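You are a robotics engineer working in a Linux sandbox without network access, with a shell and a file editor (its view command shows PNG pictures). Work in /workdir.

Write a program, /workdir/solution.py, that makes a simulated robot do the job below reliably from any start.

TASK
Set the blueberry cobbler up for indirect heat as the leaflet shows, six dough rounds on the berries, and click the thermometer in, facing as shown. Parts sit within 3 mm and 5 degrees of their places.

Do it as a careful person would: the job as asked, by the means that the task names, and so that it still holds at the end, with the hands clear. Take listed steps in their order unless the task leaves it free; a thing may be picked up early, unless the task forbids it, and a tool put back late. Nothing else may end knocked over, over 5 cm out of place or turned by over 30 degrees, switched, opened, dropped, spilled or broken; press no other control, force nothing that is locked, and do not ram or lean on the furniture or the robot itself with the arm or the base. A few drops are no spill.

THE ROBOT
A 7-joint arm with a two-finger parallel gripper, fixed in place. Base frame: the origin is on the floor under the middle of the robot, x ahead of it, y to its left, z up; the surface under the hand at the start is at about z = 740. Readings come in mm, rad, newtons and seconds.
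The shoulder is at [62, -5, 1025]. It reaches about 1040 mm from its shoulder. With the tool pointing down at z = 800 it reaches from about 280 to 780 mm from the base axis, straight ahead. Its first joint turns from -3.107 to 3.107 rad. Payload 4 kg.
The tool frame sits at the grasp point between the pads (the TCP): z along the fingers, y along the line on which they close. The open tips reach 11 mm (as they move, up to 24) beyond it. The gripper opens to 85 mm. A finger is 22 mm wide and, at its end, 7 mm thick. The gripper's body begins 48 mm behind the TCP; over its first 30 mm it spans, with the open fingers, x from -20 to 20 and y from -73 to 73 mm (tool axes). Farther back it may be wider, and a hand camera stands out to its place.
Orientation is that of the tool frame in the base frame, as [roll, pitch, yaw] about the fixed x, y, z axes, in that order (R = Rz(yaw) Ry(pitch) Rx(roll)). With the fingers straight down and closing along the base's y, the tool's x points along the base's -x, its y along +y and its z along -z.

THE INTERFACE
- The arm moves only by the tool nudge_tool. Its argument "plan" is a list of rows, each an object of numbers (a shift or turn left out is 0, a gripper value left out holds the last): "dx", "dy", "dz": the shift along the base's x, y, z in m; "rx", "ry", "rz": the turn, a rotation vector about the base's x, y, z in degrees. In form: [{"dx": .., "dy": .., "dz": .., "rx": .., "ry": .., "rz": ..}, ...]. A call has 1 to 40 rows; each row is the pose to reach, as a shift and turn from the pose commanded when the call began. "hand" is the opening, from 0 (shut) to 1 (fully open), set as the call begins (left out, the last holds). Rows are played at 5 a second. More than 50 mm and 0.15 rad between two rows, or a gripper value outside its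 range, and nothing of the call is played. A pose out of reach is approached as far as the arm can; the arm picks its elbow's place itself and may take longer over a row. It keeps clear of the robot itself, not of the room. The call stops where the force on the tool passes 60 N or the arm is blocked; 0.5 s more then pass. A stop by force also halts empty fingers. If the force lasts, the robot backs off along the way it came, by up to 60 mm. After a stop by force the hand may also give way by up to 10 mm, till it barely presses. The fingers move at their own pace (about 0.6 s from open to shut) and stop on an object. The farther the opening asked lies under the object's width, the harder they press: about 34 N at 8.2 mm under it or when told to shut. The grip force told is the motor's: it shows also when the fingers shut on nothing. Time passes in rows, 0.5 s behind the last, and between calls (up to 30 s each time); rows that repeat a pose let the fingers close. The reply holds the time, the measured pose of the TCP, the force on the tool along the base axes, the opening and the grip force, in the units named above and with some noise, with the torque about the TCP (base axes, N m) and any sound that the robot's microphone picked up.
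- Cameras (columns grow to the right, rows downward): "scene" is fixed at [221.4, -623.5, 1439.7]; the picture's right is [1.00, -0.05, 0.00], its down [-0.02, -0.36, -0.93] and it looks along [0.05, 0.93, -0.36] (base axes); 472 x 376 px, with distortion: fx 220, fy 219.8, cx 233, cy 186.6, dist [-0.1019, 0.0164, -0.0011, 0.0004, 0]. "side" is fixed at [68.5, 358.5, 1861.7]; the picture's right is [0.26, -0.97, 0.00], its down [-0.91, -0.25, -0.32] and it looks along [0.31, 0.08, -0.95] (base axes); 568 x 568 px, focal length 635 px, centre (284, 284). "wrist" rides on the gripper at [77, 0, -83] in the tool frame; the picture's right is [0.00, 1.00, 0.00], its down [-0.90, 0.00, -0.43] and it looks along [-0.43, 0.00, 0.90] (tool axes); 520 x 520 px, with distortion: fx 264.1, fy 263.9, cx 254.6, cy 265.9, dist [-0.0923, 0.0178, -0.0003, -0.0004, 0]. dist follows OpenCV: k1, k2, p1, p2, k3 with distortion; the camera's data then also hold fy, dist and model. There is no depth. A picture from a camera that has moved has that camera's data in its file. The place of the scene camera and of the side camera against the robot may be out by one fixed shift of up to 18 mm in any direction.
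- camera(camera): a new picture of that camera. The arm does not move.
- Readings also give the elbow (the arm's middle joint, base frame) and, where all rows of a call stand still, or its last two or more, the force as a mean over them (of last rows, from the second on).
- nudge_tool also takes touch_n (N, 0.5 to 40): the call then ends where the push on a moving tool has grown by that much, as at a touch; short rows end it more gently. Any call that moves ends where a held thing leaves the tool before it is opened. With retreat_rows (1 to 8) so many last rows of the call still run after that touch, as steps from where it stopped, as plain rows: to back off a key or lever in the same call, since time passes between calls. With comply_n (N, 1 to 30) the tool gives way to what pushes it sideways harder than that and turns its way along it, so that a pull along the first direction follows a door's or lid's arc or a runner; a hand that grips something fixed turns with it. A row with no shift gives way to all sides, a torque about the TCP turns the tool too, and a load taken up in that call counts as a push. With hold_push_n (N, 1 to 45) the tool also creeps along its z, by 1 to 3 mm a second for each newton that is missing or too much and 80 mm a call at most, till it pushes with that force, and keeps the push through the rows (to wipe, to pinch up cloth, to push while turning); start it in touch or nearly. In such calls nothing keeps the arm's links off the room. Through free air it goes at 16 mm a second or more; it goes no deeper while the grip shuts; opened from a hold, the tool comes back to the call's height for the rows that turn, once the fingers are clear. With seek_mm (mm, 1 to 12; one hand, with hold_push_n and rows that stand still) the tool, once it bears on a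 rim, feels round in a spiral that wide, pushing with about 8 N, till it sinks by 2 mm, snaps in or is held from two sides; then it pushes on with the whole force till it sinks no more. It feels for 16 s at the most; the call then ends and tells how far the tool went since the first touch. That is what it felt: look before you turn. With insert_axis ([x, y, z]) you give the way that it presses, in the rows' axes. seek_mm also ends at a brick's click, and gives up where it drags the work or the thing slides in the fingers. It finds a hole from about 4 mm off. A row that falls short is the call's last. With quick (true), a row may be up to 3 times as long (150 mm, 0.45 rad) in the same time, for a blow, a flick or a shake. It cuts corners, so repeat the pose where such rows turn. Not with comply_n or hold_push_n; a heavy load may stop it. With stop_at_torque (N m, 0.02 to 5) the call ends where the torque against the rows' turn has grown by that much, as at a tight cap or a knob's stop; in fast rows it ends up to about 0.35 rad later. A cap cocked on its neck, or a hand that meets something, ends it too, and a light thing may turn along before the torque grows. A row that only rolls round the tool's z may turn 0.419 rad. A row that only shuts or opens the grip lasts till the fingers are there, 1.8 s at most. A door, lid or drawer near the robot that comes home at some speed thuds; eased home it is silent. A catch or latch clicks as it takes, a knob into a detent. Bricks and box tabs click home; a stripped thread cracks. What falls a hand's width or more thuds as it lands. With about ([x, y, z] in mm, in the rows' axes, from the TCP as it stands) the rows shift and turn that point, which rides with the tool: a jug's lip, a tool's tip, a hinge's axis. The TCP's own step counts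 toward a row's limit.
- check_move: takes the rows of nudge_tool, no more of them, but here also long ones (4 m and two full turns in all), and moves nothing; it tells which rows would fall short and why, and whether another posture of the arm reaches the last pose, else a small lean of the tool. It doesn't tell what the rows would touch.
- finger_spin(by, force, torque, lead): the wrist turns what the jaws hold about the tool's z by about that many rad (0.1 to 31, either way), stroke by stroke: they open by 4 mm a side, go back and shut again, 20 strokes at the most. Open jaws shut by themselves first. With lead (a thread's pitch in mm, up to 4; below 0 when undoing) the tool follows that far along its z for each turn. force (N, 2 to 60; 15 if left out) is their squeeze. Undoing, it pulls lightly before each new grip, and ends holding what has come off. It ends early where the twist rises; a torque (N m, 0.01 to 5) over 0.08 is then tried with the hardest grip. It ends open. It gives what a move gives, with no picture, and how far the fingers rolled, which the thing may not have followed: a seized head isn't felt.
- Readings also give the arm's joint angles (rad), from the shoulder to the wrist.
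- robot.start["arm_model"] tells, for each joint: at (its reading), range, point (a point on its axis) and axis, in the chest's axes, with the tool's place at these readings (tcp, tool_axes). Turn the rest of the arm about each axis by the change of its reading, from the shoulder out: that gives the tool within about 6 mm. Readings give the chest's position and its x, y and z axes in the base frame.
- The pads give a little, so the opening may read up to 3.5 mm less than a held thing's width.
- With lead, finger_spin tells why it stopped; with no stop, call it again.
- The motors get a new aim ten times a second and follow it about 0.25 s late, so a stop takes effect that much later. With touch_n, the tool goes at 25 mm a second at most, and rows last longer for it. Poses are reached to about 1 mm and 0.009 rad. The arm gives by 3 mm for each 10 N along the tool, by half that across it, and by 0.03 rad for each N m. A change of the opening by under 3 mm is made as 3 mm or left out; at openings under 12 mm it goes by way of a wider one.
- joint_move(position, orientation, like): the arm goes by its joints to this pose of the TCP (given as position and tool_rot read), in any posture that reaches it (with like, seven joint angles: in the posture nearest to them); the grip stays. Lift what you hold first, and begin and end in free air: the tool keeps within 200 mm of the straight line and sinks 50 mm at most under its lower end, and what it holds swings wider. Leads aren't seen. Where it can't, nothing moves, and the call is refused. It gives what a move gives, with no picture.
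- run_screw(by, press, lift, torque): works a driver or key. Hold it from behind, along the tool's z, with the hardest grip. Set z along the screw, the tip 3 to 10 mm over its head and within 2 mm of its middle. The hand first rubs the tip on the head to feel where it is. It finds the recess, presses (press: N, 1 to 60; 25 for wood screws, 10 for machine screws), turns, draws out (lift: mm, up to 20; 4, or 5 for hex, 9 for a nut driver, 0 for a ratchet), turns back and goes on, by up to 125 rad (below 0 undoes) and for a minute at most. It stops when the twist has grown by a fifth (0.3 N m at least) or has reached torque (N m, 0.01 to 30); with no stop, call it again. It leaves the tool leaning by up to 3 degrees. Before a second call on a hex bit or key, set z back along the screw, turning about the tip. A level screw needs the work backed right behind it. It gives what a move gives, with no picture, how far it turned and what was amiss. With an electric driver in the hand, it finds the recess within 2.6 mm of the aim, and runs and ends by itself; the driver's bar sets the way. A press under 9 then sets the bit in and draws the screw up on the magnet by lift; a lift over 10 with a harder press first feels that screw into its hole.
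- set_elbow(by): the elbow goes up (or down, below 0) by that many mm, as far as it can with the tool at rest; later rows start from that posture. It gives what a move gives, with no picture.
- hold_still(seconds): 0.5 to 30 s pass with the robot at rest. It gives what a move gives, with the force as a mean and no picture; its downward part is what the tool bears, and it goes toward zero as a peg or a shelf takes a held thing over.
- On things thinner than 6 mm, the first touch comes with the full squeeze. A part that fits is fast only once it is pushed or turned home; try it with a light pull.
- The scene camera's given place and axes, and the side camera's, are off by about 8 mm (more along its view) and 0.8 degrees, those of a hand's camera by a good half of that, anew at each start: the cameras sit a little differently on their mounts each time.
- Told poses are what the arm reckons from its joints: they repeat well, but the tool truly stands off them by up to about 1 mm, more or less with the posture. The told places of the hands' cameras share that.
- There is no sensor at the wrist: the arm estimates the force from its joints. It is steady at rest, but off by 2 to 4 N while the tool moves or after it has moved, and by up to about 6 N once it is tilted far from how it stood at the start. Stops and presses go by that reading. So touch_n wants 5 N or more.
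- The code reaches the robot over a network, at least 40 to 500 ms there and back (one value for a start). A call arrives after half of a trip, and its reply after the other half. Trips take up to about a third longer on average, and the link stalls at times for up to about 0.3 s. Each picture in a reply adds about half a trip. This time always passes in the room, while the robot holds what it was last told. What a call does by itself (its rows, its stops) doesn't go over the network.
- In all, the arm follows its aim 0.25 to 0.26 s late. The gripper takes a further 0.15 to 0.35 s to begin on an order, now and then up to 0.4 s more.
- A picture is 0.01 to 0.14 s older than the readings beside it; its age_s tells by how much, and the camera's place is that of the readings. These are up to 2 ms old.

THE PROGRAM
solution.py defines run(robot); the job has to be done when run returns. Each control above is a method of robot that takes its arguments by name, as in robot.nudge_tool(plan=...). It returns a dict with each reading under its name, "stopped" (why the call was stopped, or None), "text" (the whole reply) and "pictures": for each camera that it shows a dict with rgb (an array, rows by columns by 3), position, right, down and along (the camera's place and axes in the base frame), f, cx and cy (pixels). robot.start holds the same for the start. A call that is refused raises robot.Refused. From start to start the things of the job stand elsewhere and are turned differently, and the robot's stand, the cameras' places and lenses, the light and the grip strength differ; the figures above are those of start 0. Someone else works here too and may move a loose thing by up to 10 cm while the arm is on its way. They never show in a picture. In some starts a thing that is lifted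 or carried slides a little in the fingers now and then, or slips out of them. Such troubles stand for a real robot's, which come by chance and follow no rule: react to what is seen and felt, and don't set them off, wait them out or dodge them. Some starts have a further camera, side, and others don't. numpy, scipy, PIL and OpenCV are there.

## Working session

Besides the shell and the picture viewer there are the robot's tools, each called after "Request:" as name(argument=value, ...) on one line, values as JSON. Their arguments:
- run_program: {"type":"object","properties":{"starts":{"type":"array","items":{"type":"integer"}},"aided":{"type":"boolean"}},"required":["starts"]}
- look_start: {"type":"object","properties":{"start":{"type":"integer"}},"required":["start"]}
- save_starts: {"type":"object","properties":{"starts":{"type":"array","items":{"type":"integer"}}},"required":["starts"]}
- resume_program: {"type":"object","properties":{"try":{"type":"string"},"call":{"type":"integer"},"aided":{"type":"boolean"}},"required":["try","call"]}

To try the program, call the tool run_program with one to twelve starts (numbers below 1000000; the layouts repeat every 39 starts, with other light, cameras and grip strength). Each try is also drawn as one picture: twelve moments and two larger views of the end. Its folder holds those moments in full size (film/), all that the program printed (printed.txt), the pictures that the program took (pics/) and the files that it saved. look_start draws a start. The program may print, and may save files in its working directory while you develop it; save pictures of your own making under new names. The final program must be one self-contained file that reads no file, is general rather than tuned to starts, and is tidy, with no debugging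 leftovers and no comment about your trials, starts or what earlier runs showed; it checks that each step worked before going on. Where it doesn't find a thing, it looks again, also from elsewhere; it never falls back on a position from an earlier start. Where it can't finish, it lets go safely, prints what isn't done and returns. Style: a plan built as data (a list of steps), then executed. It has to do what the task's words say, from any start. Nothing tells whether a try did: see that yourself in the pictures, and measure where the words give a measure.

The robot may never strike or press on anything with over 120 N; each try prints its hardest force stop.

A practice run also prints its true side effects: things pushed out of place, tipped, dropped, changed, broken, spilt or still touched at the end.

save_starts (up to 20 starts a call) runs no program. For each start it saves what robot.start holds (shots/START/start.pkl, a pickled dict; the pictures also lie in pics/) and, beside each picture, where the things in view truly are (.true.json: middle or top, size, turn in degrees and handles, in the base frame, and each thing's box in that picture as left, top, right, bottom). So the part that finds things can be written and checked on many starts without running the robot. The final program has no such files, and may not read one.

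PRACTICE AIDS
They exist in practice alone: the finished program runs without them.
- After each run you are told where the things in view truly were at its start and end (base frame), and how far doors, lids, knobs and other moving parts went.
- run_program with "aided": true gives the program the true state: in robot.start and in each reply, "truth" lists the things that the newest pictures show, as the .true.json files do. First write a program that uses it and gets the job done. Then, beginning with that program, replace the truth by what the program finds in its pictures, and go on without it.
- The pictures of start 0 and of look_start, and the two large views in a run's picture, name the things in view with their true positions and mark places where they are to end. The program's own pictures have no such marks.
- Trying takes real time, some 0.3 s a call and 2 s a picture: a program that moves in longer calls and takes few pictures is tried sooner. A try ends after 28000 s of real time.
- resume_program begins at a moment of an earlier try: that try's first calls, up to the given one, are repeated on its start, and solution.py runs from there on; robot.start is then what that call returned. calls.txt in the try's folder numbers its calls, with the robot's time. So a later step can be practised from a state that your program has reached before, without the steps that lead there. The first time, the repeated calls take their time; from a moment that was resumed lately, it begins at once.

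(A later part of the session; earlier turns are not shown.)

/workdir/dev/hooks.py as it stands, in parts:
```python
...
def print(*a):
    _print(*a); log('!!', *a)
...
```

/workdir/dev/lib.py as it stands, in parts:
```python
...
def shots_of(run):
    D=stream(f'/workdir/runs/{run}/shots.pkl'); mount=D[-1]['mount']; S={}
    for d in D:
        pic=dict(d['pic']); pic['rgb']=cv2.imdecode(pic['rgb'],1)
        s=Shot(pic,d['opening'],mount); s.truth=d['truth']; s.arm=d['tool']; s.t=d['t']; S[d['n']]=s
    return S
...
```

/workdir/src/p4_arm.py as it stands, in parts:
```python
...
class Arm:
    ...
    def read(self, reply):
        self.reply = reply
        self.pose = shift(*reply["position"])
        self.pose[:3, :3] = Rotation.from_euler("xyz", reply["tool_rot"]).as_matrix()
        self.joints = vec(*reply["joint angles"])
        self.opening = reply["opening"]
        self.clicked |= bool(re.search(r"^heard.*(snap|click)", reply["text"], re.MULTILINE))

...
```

```bash
cd /workdir && sed -n 250,480p src/p7_job.py
```

```text
        self.lower(goal)
        self.release()

    def move(self, thing, goals):
        self.put(self.take(thing, thing.part.grips, goals))

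    def let_go(self):
        """After trouble: puts back what is still held, or else sets it down where it is."""
        with suppress(Trouble):
            if self.hold is not None:
                self.feel_hold()
                self.put(self.hold.origin)
        if self.hold is not None:
            self.arm.follow([shift(z=self.table + 5 - self.hold.thing.pose[2, 3]) @ self.arm.pose], 40, touch_n=8)
            with suppress(Trouble):
                self.release()

    # ------------------------------------------------------------------------------------------------ the stack

    def places_of(self, thing):
        """Where a thing belongs: going by the grate, and going by the part that bears it."""
        by_grate = self.grate.pose @ shift(*STACK + (*thing.spot, thing.part.levels[-1]))
        if thing.name not in BEARERS:
            return by_grate, by_grate
        bearer, = self.all_of(BEARERS[thing.name])
        by_bearer = level(bearer.turned_like(by_grate)) @ shift(*thing.spot)
        by_bearer[2, 3] = by_grate[2, 3]
        return by_grate, blend(by_grate, by_bearer, .75 if bearer.part is TRIVET_PART else 1)

    def inspect(self):
        """Measures the grate and what is on top of it from straight above, and returns the things that are seen."""
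        stacked = [thing for thing in self.things if thing.spot is not None]
        covers = [(thing.pose, (92, 64, 50)) for thing in stacked if thing.part is DISH_PART]
        centre = apply(self.grate.pose, STACK + GRATE_TOP * UP)
        shot = self.view(centre, 300, wrap(yaw(self.front()) + 90 - bearing(centre)))
        frame = GRATE._replace(edges=GRATE.edges[:1]) if stacked else GRATE
        grate = fit(frame, [shot], self.grate.pose, FLAT, 5., covers)
        log("  grate", grate.support, gap(grate.pose, self.grate.pose))  #dev
        if grate.support < GRATE_PART.sure:
            grate = fit_grate(frame, [shot], place(self.grate.pose), 120, FLAT)
            if grate.support < GRATE_PART.sure + .2:
                raise Trouble("the grate doesn't show clearly")
        self.grate.pose = level(Thing(GRATE_PART, grate.pose).turned_like(self.grate.pose))
        seen, highest = [], max((thing.part.levels[-1] for thing in stacked), default=0)
        for thing in stacked:
            if thing.part.levels[-1] < highest and thing.part is not DISH_PART:
                continue
            guess = shift(z=self.table + thing.part.levels[-1] - thing.pose[2, 3]) @ level(thing.pose)
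            sighting = fit(ROUND, [shot], guess, FLAT * NO_SPIN) if thing.small else self.sight(thing, [shot], guess)
            if sighting.support > thing.part.sure - .1:
                thing.pose = sighting.pose
                seen.append(thing)
            dev_inspect(self, thing, sighting)  #dev
        return seen

    def miss(self, thing):
        """How far a thing is off its places at worst. The dish may be 1 mm more off where the outer rounds lie."""
        misses = []
        for goal in self.places_of(thing):
            pose = thing.turned_like(goal)
            if abs(pose[2, 3] - goal[2, 3]) > 4 or gap(pose, goal)[1] > 4 and not thing.small:
                return np.inf
            misses.append(np.hypot(*(place(pose) - place(goal))[:2]))
            if thing.part is DISH_PART:
                misses += [np.hypot(*(apply(pose, spot) - apply(goal, spot))[:2]) - 1
                           for spot in product((-56, 56), (-28, 28), [0])]
        return max(misses)

    def stack(self, part, spot=(0, 0)):
        """Puts a part in its place on the grate, and corrects it till it is seen to sit well."""
        thing = next((thing for thing in self.all_of(part) if thing.spot == spot), None)
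        if thing is None:
            thing = max((thing for thing in self.all_of(part) if thing.spot is None), key=self.elbow_room)
            thing.spot = spot
        trim = np.zeros(3)
        for limit in (2.1, 2.3, 2.5, 2.7):
            goal = blend(*self.places_of(thing), .5)
            recoil = shift(y=DISH_RECOIL if part is DISH_PART else 0)
            self.move(thing, [shift(*trim) @ goal @ spin @ recoil for spin in thing.spins()])
            if thing in self.inspect():
                if self.miss(thing) < limit:
                    return
                if self.miss(thing) < 4:
                    trim[:2] += (place(blend(*self.places_of(thing), .5)) - place(thing.pose))[:2] / 2
        raise Trouble(f"the {thing.name} doesn't come to sit in its place")

    def elbow_room(self, thing):
        others = [solid for other in self.things if other is not thing and other.part is not BOARD_PART
                  for solid in other.solids()]
        return clearances(thing.top(), others, 100.).min()

    # ------------------------------------------------------------------------------------------------ the thermometer

    def lay_aside(self, thing):
        """Lays the thermometer flat on a free part of the table, turned so that it can be taken to stand it up."""
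        solids = self.solids(thing)
        centre = vec(*place(self.grate.pose)[:2], self.table + thing.part.levels[0])
        spots = [centre + (x, y, 0) for x in range(-560, 561, 35) for y in range(-560, 561, 35)]
        spots = [spot for spot in spots if cv2.pointPolygonTest(self.area, tuple(spot[:2]), True) > 35]
        spots.sort(key=lambda spot: abs(np.linalg.norm(spot - SHOULDER) - 650) / 20 - clearances(spot, solids[1:], 80.).min())
        poses = [shift(*spot) @ turn("z", bearing(spot) + angle) for spot in spots[:24] for angle in range(-90, 91, 30)]
        body, grip = surface(thing.part.solids, 12), STANDING_GRIPS[0]
        poses = [pose for pose in poses if clearances(apply(pose, body), solids[1:]).min() > 10]
        poses.sort(key=lambda pose: risk(pose @ grip.tool, grip.enter, solids))
        goals = [shift(z=23 * sine(angle)) @ pose @ turn("y", -angle) for pose in poses[:14] for angle in (0, 12, 24)]
        if not goals:
            raise Trouble("there is no free place for the thermometer")
        self.move(thing, goals)

    def clear_parts(self):
        """Takes the thermometer away where it leans on a part that is to be lifted."""
        thing, = self.all_of(THERMOMETER_PART)
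        parts = [solid for other in self.things if other.part.grips and not other.small for solid in other.solids()]
        if tilt(thing.pose) > 15 and clearances(surface(thing.solids(), 8), parts).min() < 8:
            self.lay_aside(thing)

    def in_socket(self, angle):
        """The thermometer standing loosely in the socket, its top side facing this way from the grate's x."""
        return self.grate.pose @ shift(*SOCKET_PLACE + STANDING_HEIGHT * UP) @ turn("z", angle) @ UPRIGHT

    def turn_to_front(self, standing):
        """The easiest way to turn the standing thermometer's dial to the front: how easy, the grip and the turn."""
        spin = yaw(self.grate.pose) + (-90 if self.dial_up else 90) - heading(standing[:3, 2])
        options = []
        for grip, total in product(FACE_GRIPS, both_ways(spin)):
            poses = [about(place(standing), turn("z", angle)) @ standing for angle in np.linspace(0, total, 19)]
            slack = min(.3, ease(backed(standing @ grip.tool, 50)), *(ease(pose @ grip.tool) for pose in poses))
            options.append((slack - grip.cost / 2 - abs(total) / 2000, grip, poses))
        return max(options, key=itemgetter(0))

    def standing_goals(self):
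        return [pose for pose in map(self.in_socket, range(0, 360, 10)) if self.turn_to_front(pose)[0] > -.15]

    def stand_thermometer(self, thing):
        """Takes the lying thermometer by its rim and stands its peg in the socket, and returns how it stands."""
        goals = self.standing_goals()
        try:
            goal = self.take(thing, STANDING_GRIPS, goals, 2.5)
        except NoGrip:
            self.lay_aside(thing)
            goal = self.take(thing, STANDING_GRIPS, goals)
        shot = self.carry(shift(z=24) @ goal)
        self.dial_up = shows_print(shot, thing.pose)
        if self.turn_to_front(goal)[0] < -.15:
            raise Trouble("the thermometer's other side is up")
        expected = self.grate.pose @ shift(*SOCKET_PLACE)
        socket = fit(SOCKET, [shot], expected, vec(2, 2, .01, .01, .01, .01))
        log("  socket", socket.support, place(socket.pose) - place(expected), self.dial_up)  #dev
        if socket.support > .5:
            goal = shift(*(place(socket.pose) - place(expected)) / 2) @ goal
        for aside in (0, 0, 3, -3, 6, -6):
            aim = goal @ shift(z=aside) @ inverse(self.hold.offset)
            self.line_up(shift(z=15) @ aim)
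            if not self.arm.follow([aim], 12, touch_n=7) and self.arm.pose[2, 3] < aim[2, 3] + 7.5:
                log("  touch", place(self.arm.pose) - place(aim))  #dev
                spiral = [turn("z", angle) @ shift(.5 + angle / 720, 0, 5 - angle / 90) for angle in range(0, 721, 60)]
                self.arm.follow([shift(*place(step)) @ aim for step in spiral] + [shift(z=-3) @ aim], 10)
                log("  worked in", place(self.arm.pose) - place(aim), self.arm.reply["wrist_force"])  #dev
            self.see_hold()
            tip = apply(thing.pose, (55, 0, 0)) - apply(goal, (STANDING_HEIGHT, 0, 0))
            log("  tip", tip, tilt(thing.pose @ inverse(UPRIGHT)))  #dev
            if np.hypot(*tip[:2]) < 6 and tip[2] < -7 and tilt(thing.pose @ inverse(UPRIGHT)) < 12:
                self.release()
                return goal
            self.arm.go(shift(z=20) @ self.arm.pose, speed=60)
            self.see_hold()
        raise Trouble("the thermometer doesn't go into the socket")

    def press(self, depth, force):
        """Pushes straight down step by step till it clicks, by `depth` and with `force` at most. Each step makes up
        for how the arm gives way sideways. Where it goes hard, the thermometer is rocked in the socket."""
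        start, mouth = self.arm.pose, apply(self.grate.pose, SOCKET_PLACE - 4 * UP)
        for count in range(30):
            clicked, sunk = self.arm.clicked, start[2, 3] - self.arm.pose[2, 3]
            lower = shift(z=-sunk - (1.5 if clicked else 2)) @ start
            hard = self.arm.reply["wrist_force"][2] > 22 and not clicked and count % 2
            rocking = [about(mouth, turn(turn("z", angle)[:3, 0], 2.5)) @ lower for angle in range(0, 361, 45) if hard]
            self.arm.nudge([lower, *rocking, lower])
            log("  press", self.arm.pose[2, 3] - self.table, (place(self.arm.pose) - place(start))[:2], self.arm.reply["wrist_force"], bool(hard))  #dev
            if clicked or self.arm.reply["stopped"] or self.arm.reply["wrist_force"][2] > force or sunk > depth:
                return

    def poke(self, grip):
        """Presses on the standing thermometer with the shut fingers."""
        self.arm.set_opening(0)
        on_top = shift(z=16) @ self.standing @ grip.tool
        self.travel(shift(z=25) @ on_top)
        if not self.arm.follow([shift(z=-10) @ on_top], 20, touch_n=8):
            self.press(14, 52)
        self.arm.go(shift(z=60) @ self.arm.pose)

    def click_in(self):
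        """Stands the thermometer in the socket, turns its dial to the front and presses it home."""
        thing, = self.all_of(THERMOMETER_PART)
        if self.standing is None:
            self.standing = self.stand_thermometer(thing)
            self.arm.clicked = False
        thing.pose = self.standing
        _, grip, poses = self.turn_to_front(self.standing)
        self.hover(thing, grip)
        try:
            self.close_on(thing, grip)
        except Trouble:
            thing.pose = shift(*place(self.standing))
            self.locate(thing)
            self.standing = None
            raise
        self.arm.go(*[pose @ grip.tool for pose in poses])
        self.standing = poses[-1]
        self.press(11, 36)
        self.release()
        thing.pose = self.standing
        if not self.arm.clicked:
            self.poke(grip)
        if not self.arm.clicked:
            raise Trouble("the thermometer doesn't click in")

    def look_over(self):
        """Checks the filled dish, and puts right a dough round that has been pushed aside."""
        seen = self.inspect()
        for thing in self.all_of(ROUND_PART):
            if thing not in seen or self.miss(thing) > 2.5:
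                self.stack(ROUND_PART, thing.spot)
```

```bash
cd /workdir && cat dev/lib.py dev/ed.py dev/t47.py; ls runs | tail -30; grep -n -A28 "== the dish" runs/038_start25/log.txt | cut -c1-200
```

```text
import pickle,glob,sys,time,os
exec(''.join(open(f).read() for f in sorted(glob.glob('/workdir/src/p[12]*.py'))))
np.set_printoptions(precision=2,suppress=True,linewidth=200)
def oldmount(x): return twist(np.r_[x[:3],np.degrees(x[3:]/100)])
def dataset(f,mount=None):
    d=pickle.load(open(f,'rb')); S={k:Shot(v['pic'],85.2,mount) for k,v in d.items()}; T={}
    for v in d.values():
        for t in v['truth']: T[(t['name'],tuple(t['centre']))]=t
    return S,list(T.values())
FILES=sorted(glob.glob('/workdir/runs/01[45]_*/data.pkl'))
def tr(T,n): return [t for t in T if n in t['name']]
def tpose(t,z=740): return shift(*t['centre'][:2],z)@turn('z',t['yaw'])
def show(shot,items,size=480,S=4,gain=1.,pad=12,matches=True,text=''):
    im=cv2.resize(np.clip(255*(shot.rgb/255)**(1/gain),0,255).astype('u1'),None,fx=S,fy=S,interpolation=cv2.INTER_CUBIC); U=[]
    for shape,pose in items:
        for e in shape.edges: U.append(shot.project(apply(pose,e.points)))
    U=(np.vstack(U)+.5)*S-.5; lo=np.clip(U.min(0)-pad*S,0,500*S).astype(int); hi=np.clip(U.max(0)+pad*S,20*S,520*S).astype(int); hi=np.maximum(hi,lo+20)
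    im=im[lo[1]:hi[1],lo[0]:hi[0]]; k=size/max(im.shape[:2]); im=cv2.resize(im,None,fx=k,fy=k,interpolation=cv2.INTER_AREA)
    for u in (U-lo)*k: cv2.circle(im,tuple(int(c*16) for c in np.clip(u,-9999,9999)),14,(255,0,0),-1,cv2.LINE_AA,4)
    o=np.zeros((size,size,3),'u1'); o[:im.shape[0],:im.shape[1]]=im[:size,:size]; cv2.putText(o,text,(3,14),0,.5,(255,0,255),1); return o
def sheet(ims,n,f='/workdir/dev/v2.png'):
    ims=list(ims)
    while len(ims)%n: ims.append(ims[0]*0)
    cv2.imwrite(f,np.vstack([np.hstack(ims[i:i+n]) for i in range(0,len(ims),n)])[...,::-1])
_M={}
def calibrated(f):
    p='/workdir/dev/mounts.pkl'; M=pickle.load(open(p,'rb')) if os.path.exists(p) else {}
    if f not in M:
        S,T=dataset(f); M[f]=find_mount([s for k,s in S.items() if k[0] in 'gz' or k in ('s0','s1','s2','start')]); pickle.dump(M,open(p,'wb'))
    return dataset(f,M[f])
def stream(f):
    out=[]; f=open(f,'rb')
    while True:
        try: out.append(pickle.load(f))
        except EOFError: return out
def shots_of(run):
    D=stream(f'/workdir/runs/{run}/shots.pkl'); mount=D[-1]['mount']; S={}
    for d in D:
        pic=dict(d['pic']); pic['rgb']=cv2.imdecode(pic['rgb'],1)
        s=Shot(pic,d['opening'],mount); s.truth=d['truth']; s.arm=d['tool']; s.t=d['t']; S[d['n']]=s
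    return S
SHAPES={s.name:s for s in (GRATE,SHIELD,TRIVET,DISH,ROUND,THERMOMETER)}
def terr(shot,name,pose):
    key={'heat shield':'shield','dough round':'round','grate':'baking'}.get(name,name)
    mid=apply(pose,{'thermometer':(15.5,0,0),'grate':(0,0,17)}.get(name,(0,0,SHAPES[name].size[2]/2)))
    L=[t for t in shot.truth if key in t['name']]
    if not L: return None
    t=min(L,key=lambda t:np.linalg.norm(mid-t['centre']))
    return np.r_[mid-t['centre'], 0 if name=='dough round' else wrap(2*(yaw(pose)-t['yaw']))/2, tilt(pose), t['tilt']].round(1)
def sub(p, old, new, end=None):
    s=open(p).read()
    if end is not None:
        i=s.index(old); j=s.index(end,i) if end else len(s); s=s[:i]+new+s[j:]
    else:
        assert old in s, old; s=s.replace(old,new)
    open(p,'w').write(s)
P1,P2,PC,P3,P4,P5,P6,P7,P8=sorted(__import__('glob').glob('/workdir/src/p*.py'))
HK='/workdir/dev/hooks.py'
"""t47 SIZE RUN:N ... -> sheet"""
exec(open('/workdir/dev/lib.py').read())
ims=[]; C={}; z=int(sys.argv[1])
for a in sys.argv[2:]:
    run,n=a.split(':'); n=int(n)
    if run not in C: C[run]=shots_of(run)
    im=cv2.resize(C[run][n].rgb.astype('u1'),(z,z),interpolation=cv2.INTER_AREA); cv2.putText(im,a[4:],(3,14),0,.5,(255,0,255),1); ims.append(im)
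sheet(ims,min(len(ims),1300//z))
031_start8
031_start9
032_start13
033_start10
033_start13
033_start14
033_start4
033_start6
033_start7
033_start8
033_start9
034_start6
035_start8
036_start16
036_start17
036_start18
036_start19
036_start21
036_start22
036_start23
036_start24
037_start24
038_start25
038_start26
038_start27
038_start28
038_start29
038_start30
038_start31
038_start33
59:== the dish on the trivet t 151.90
60-    seek dish (0.98 0.98 0.47 0.46 0.35 0.31)
61-  #20 top dish [ 215.4 -253.5  740.1] tilt 0.0 err [-0.6  0.5  0.1] yaw 0.2 truetilt 0
62-  way 17.83
63-  grip dish lean 13 (0.00 0.24)
64-  near 0.83 (1.53 0.83)
65-  #21 near dish [ 215.4 -253.5  740.1] tilt 0.0 err [-0.6  0.5  0.1] yaw 0.2 truetilt 0
66-  shut 3.70 35.50 (-0.90 0.70 0.40) [ 0.3 -0.1  0.4]
67-  #22 hold (0.66 False [ 0.5 -0.8 -0.6] [-0.3  0.3 -0.2]) 3.70 35.40 err [-1.4 -0.2  0.5] yaw 0.3 truetilt 1
68-  way 17.44
69-    nudge 180.80 stopped in row 18: the held thing left the tool; t ()  (110.88 97.27) (-0.80 1.90 -0.60) 0.00 29.90
70-  lost 0.00 29.90
71-!! Trouble with the dish on the trivet: the dish isn't in the fingers.
72-    seek dish (0.35 0.34 0.25 0.19 0.17 0.15)
73-    seek dish (0.54 0.48 0.26 0.25 0.25 0.23)
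74-    seek dish (0.72 0.56 0.41 0.14 0.09 0.03)
75-    seek dish (0.50 0.46 0.41 0.40)
76-  #26 top dish [ 523.7 -434.2  794. ] tilt 1.0 err [ 161.5 -105.6   34. ] yaw -65.8 truetilt 25
77-  way 20.00
78-  grip dish lean 13 (0.00 0.06)
79-  near 0.14 (2.05 1.96)
80-!! Trouble with the dish on the trivet: the dish isn't where it was.
81-    seek dish (0.50 0.47 0.44 0.32)
82-    seek dish (0.56 0.45 0.45 0.39)
83-    seek dish (0.49 0.46 0.43 0.33)
84-    seek dish (0.58 0.55 0.46 0.38)
85-  #31 top dish [ 547.1 -435.5  795.3] tilt 2.2 err [ 184.8 -105.6   35.3] yaw -65.8 truetilt 25
86-  way 20.00
87-  grip dish lean 13 (0.00 0.06)
```

```bash
cd /workdir && grep -l "lost" runs/0[2-3]*/log.txt; grep -B4 -A3 "lost" runs/03[3-8]*/log.txt | cut -c1-190 | head -120
```

```text
runs/020_start3/log.txt
runs/020_start35/log.txt
runs/022_start3/log.txt
runs/022_start35/log.txt
runs/031_start11/log.txt
runs/031_start13/log.txt
runs/031_start9/log.txt
runs/036_start18/log.txt
runs/038_start25/log.txt
runs/038_start27/log.txt
runs/038_start33/log.txt
runs/036_start18/log.txt-  #42 near dough round [272.3 593.9 745.2] tilt 6.6 err [ 0.2 -1.5 -0.9] yaw 0.0 truetilt 19
runs/036_start18/log.txt-    nudge 259.80 stopped in row 3: the held thing left the tool; th ()  (0.10 0.00) (-1.40 1.10 0.60) 41.90 1.70
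runs/036_start18/log.txt-  shut 41.90 1.20 (-1.40 1.00 0.70) [-0.2 -0.2 -0.3]
runs/036_start18/log.txt-  #43 round 0.21 41.30 0.00 err [-0.7 -0.1 39.2] yaw 0.0 truetilt 20
runs/036_start18/log.txt:  lost 41.30 0.00
runs/036_start18/log.txt-!! Trouble with the front middle dough round: the dough round isn't in the fingers.
runs/036_start18/log.txt-    seek dough round (0.89 0.83 0.73 0.27 0.27 0.25)
runs/036_start18/log.txt-    seek dough round (0.78 0.68 0.65 0.59 0.19 0.15)
--
runs/036_start18/log.txt-  #60 near dough round [273.9 460.7 746.8] tilt 10.1 err [-0.1 -1.  -0.3] yaw 0.0 truetilt 23
runs/036_start18/log.txt-    nudge 363.10 stopped in row 3: the held thing left the tool; th ()  (0.81 0.11) (-1.60 0.50 1.10) 42.20 0.10
runs/036_start18/log.txt-  shut 42.20 0.20 (-1.70 0.40 1.10) [0.3 0.5 0.1]
runs/036_start18/log.txt-  #61 round 0.16 42.20 0.20 err [ 1.3 -2.3 39.5] yaw 0.0 truetilt 22
runs/036_start18/log.txt:  lost 42.20 0.20
runs/036_start18/log.txt-!! Trouble with the front left dough round: the dough round isn't in the fingers.
runs/036_start18/log.txt-    seek dough round (0.92 0.85 0.81 0.78 0.27 0.23)
runs/036_start18/log.txt-    seek dough round (0.84 0.77 0.76 0.47 0.29 0.27)
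--
runs/036_start18/log.txt-  shut 41.90 1.20 (-0.90 1.00 2.20) [-0.2 -0.1 -0.1]
runs/036_start18/log.txt-  way 20.00
runs/036_start18/log.txt-  lowered [0. 0. 0.] [-0.6  0.1 -1.1] 0.10 41.60 0.50
runs/036_start18/log.txt-  #67 round 0.18 41.60 0.50 err [ 0.5 -0.8  0.5] yaw 0.0 truetilt 0
runs/036_start18/log.txt:  lost 41.60 0.50
runs/036_start18/log.txt-!! Trouble with the front left dough round: the dough round isn't in the fingers.
runs/036_start18/log.txt-    seek dough round (0.84 0.82 0.23 0.23 0.21 0.20)
runs/036_start18/log.txt-  #69 top dough round [508.2 547.9 825.5] tilt 0.0 err [-0.8 -1.1  0.5] yaw 0.0 truetilt 0
--
runs/036_start18/log.txt-  #86 near dough round [345.8 836.  740.3] tilt 0.0 err [-1.2 -1.   0.3] yaw 0.0 truetilt 0
runs/036_start18/log.txt-    nudge 574.70 stopped in row 3: the held thing left the tool; th ()  (0.36 0.49) (-1.90 1.10 0.60) 41.60 0.00
runs/036_start18/log.txt-  shut 41.90 0.20 (-1.80 1.20 0.70) [0.5 0.1 0.1]
runs/036_start18/log.txt-  #87 round 0.19 41.60 0.10 err [-5.5  0.7 40.6] yaw 0.0 truetilt 0
runs/036_start18/log.txt:  lost 41.60 0.10
runs/036_start18/log.txt-!! Trouble with the back middle dough round: the dough round isn't in the fingers.
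runs/036_start18/log.txt-    seek dough round (0.83 0.83 0.82 0.17 0.16 0.16)
runs/036_start18/log.txt-    seek dough round (0.81 0.76 0.75 0.30 0.23 0.15)
--
runs/038_start25/log.txt-  shut 3.70 35.50 (-0.90 0.70 0.40) [ 0.3 -0.1  0.4]
runs/038_start25/log.txt-  #22 hold (0.66 False [ 0.5 -0.8 -0.6] [-0.3  0.3 -0.2]) 3.70 35.40 err [-1.4 -0.2  0.5] yaw 0.3 truetilt 1
runs/038_start25/log.txt-  way 17.44
runs/038_start25/log.txt-    nudge 180.80 stopped in row 18: the held thing left the tool; t ()  (110.88 97.27) (-0.80 1.90 -0.60) 0.00 29.90
runs/038_start25/log.txt:  lost 0.00 29.90
runs/038_start25/log.txt-!! Trouble with the dish on the trivet: the dish isn't in the fingers.
runs/038_start25/log.txt-    seek dish (0.35 0.34 0.25 0.19 0.17 0.15)
runs/038_start25/log.txt-    seek dish (0.54 0.48 0.26 0.25 0.25 0.23)
--
runs/038_start27/log.txt-  shut 39.20 2.40 (0.50 -0.60 3.00) [0.2 0.1 0.7]
runs/038_start27/log.txt-  way 20.00
runs/038_start27/log.txt-    nudge 254.60 stopped in row 5: the held thing left the tool; th (heard: thud)  (0.19 0.16) (1.80 0.00 2.80) 38.40 0.00
runs/038_start27/log.txt-  #38 round 0.16 38.40 0.00 err [ -5.2 -26.  112.1] yaw 0.0 truetilt 105
runs/038_start27/log.txt:  lost 38.40 0.00
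runs/038_start27/log.txt-!! Trouble with the front middle dough round: the dough round isn't in the fingers.
runs/038_start27/log.txt-    seek dough round (0.30 0.27 0.27 0.27 0.25 0.24)
runs/038_start27/log.txt-    seek dough round (0.74 0.57 0.35 0.33 0.32 0.32)
--
runs/038_start33/log.txt-  #61 round 0.58 42.00 0.30 err [-0.2 -0.6  0.9] yaw 0.0 truetilt 0
runs/038_start33/log.txt-  way 20.00
runs/038_start33/log.txt-    nudge 549.40 stopped in row 14: the held thing left the tool; t ()  (3.50 0.40) (0.50 0.60 0.00) 41.60 0.00
runs/038_start33/log.txt-  #62 round 0.27 41.60 0.00 err [-7.5  9.6 40.2] yaw 0.0 truetilt 180
runs/038_start33/log.txt:  lost 41.60 0.00
runs/038_start33/log.txt-!! Trouble with the back right dough round: the dough round isn't in the fingers.
runs/038_start33/log.txt-    seek dough round (0.82 0.26 0.22 0.22 0.19 0.19)
runs/038_start33/log.txt-    seek dough round (0.73 0.73 0.22 0.22 0.20 0.16)
```

```bash
cd /workdir && python3 dev/t47.py 430 038_start25:23 038_start25:24 038_start25:25 038_start27:39 038_start27:42 038_start27:43 && python3 - <<'E'
exec(open('/workdir/dev/lib.py').read())
S=shots_of('038_start25'); print([t for t in S[23].truth if 'dish' in t['name']])
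S=shots_of('038_start27'); print([t for t in S[39].truth if 'round' in t['name'] and t['tilt']>30])
E
grep -n -A22 "lost" runs/038_start27/log.txt | cut -c1-160 | head -40; cat dev/e5.py | head -40; cat build.py
```

```text
[{'name': 'blueberry dish', 'centre': [362.0, -329.0, 786.0], 'size': [255.0, 130.0, 52.0], 'yaw': -114.0, 'tilt': 25, 'foot_top_z': [735.0, 837.0], 'handles': [[405.0, -216.0, 804.0], [305.0, -436.0, 804.0]]}]
[{'name': 'dough round', 'centre': [278.0, 623.0, 762.0], 'size': [44.0, 44.0, 20.0], 'yaw': 43.0, 'tilt': 90, 'foot_top_z': [736.0, 788.0]}]
110:  lost 38.40 0.00
111-!! Trouble with the front middle dough round: the dough round isn't in the fingers.
112-    seek dough round (0.30 0.27 0.27 0.27 0.25 0.24)
113-    seek dough round (0.74 0.57 0.35 0.33 0.32 0.32)
114-    seek dough round (0.79 0.43 0.36 0.31 0.30 0.27)
115-!! Trouble with the front middle dough round: the dough round isn't to be found.
116-    seek dough round (0.28 0.26 0.25 0.24 0.22 0.21)
117-    seek dough round (0.66 0.58 0.41 0.32 0.29 0.27)
118-    seek dough round (0.77 0.44 0.36 0.33 0.33 0.25)
119-!! Trouble with the front middle dough round: the dough round isn't to be found.
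120-    seek dough round (0.30 0.26 0.22 0.21 0.20 0.18)
121-    seek dough round (0.74 0.41 0.37 0.31 0.29 0.25)
122-    seek dough round (0.52 0.48 0.35 0.29 0.29 0.28)
123-!! Trouble with the front middle dough round: the dough round isn't to be found.
124-    seek dough round (0.33 0.26 0.25 0.23 0.22 0.19)
125-    seek dough round (0.75 0.59 0.41 0.35 0.32 0.29)
126-    seek dough round (0.79 0.48 0.34 0.32 0.31 0.28)
127-!! Trouble with the front middle dough round: the dough round isn't to be found.
128-    seek dough round (0.27 0.25 0.25 0.24 0.24 0.21)
129-    seek dough round (0.76 0.57 0.37 0.34 0.33 0.30)
130-    seek dough round (0.77 0.43 0.36 0.35 0.33 0.31)
131-!! Trouble with the front middle dough round: the dough round isn't to be found.
132-!! Not done: the front middle dough round; the front left dough round; the front right dough round; the back middle dough round; the back left dough round; 


def run(robot):
    job = Job(robot); dev_start(job, PLAN); arm = job.arm
    rounds = sorted(job.all_of(ROUND_PART), key=lambda t: -t.pose[1, 3])
    rd = lambda: '%.1f/%.1f%s' % (arm.opening, arm.reply['gripper_force'], '!' * bool(arm.reply['stopped']))
    for i, thing in enumerate(rounds):
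        b = ASKS[i % len(ASKS)]; out = []; fresh = False
        for k in range(10):
            if not fresh:
                try:
                    job.locate(thing)
                    grip, goal = job.choose(thing, ROUND_GRIPS[:6], [thing.pose @ s for s in thing.spins()])
                except Trouble as t:
                    out.append(str(t)); break
                job.hover(thing, grip)
                tool = thing.pose @ grip.tool
                arm.go(backed(tool, 32)); arm.follow([tool], 40); fresh = True
            t = arm.reply['time_s']
            arm.nudge([arm.pose] * 3, hand=b / FULL_OPENING)
            s = rd() + '(%.1f)' % (arm.reply['time_s'] - t)
            if arm.reply['stopped']: arm.nudge([arm.pose] * 3); s += '+' + rd()
            arm.follow([shift(z=40) @ tool], 60); s += '>' + rd()
            inward = unit((SHOULDER - place(tool)) * (1, 1, 0))
            arm.follow([shift(*UP * 90 + 60 * inward) @ tool, shift(z=40) @ tool]); s += '>' + rd()
            arm.follow([shift(z=40) @ tool], 60)
            shot = arm.shoot(); want = arm.pose @ inverse(grip.tool)
            tr = min((t for t in DEV['truth'] if 'round' in t['name']), key=lambda t: np.linalg.norm(apply(want, (0, 0, 10)) - t['centre']), default=None)
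            err = apply(inverse(want), tr['centre']) - (0, 0, 10) if tr else vec(99, 99, 99)
            seen = fit(ROUND, [shot], want, vec(3, .5, 3, 1, 8, .001), 10.)
            s += ' #%d %.2f %s t%s' % (DEV['n'], seen.support, err.round(0), tr and tr['tilt'])
            with open('holds.pkl', 'ab') as f: pickle.dump(dict(n=DEV['n'], kind='hold', name=thing.name, expected=want), f)
            if np.linalg.norm(err) > 5: fresh = False; s += ' LOST'
            else: arm.follow([tool], 60); arm.follow([tool], 60)
            out.append(s)
            arm.set_opening(58)
        log('EXP', i, place(thing.pose), b, 'lean', round(tilt(grip.tool @ turn("x", 180))), '\n  EXP ' + '\n  EXP '.join(out))
        arm.go(backed(arm.pose, 50))
        shot = arm.shoot(); log('EXP support', DEV['n'], fit(ROUND, [shot], thing.pose, FLAT * NO_SPIN).support)
ASKS = 41.5, 42.3
"""build.py [final] | [resume RUN AIM-PART]"""
import glob, sys, pickle
src = ''.join(open(f).read() for f in sorted(glob.glob('/workdir/src/p*.py')))
if 'final' in sys.argv:
    src = ''.join(l for l in src.splitlines(True) if not l.rstrip().endswith('#dev'))
else:
    src += open('/workdir/dev/hooks.py').read()
    if 'resume' in sys.argv:
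        f = open(f'/workdir/runs/{sys.argv[2]}/states.pkl', 'rb')
        while True:
            s = pickle.load(f)
            if sys.argv[3] in s['aim']: break
        src += 'RESUME = %r\n' % pickle.dumps(s)
        calls = [l.split() for l in open(f'/workdir/runs/{sys.argv[2]}/calls.txt')]
        print(s['aim'], s['t'], [c for c in calls if abs(float(c[1]) - s['t']) < 1])
if 'exp' in sys.argv: src += open(sys.argv[sys.argv.index('exp') + 1]).read()
compile(src, 'solution.py', 'exec')
open('/workdir/solution.py', 'w').write(src)
```

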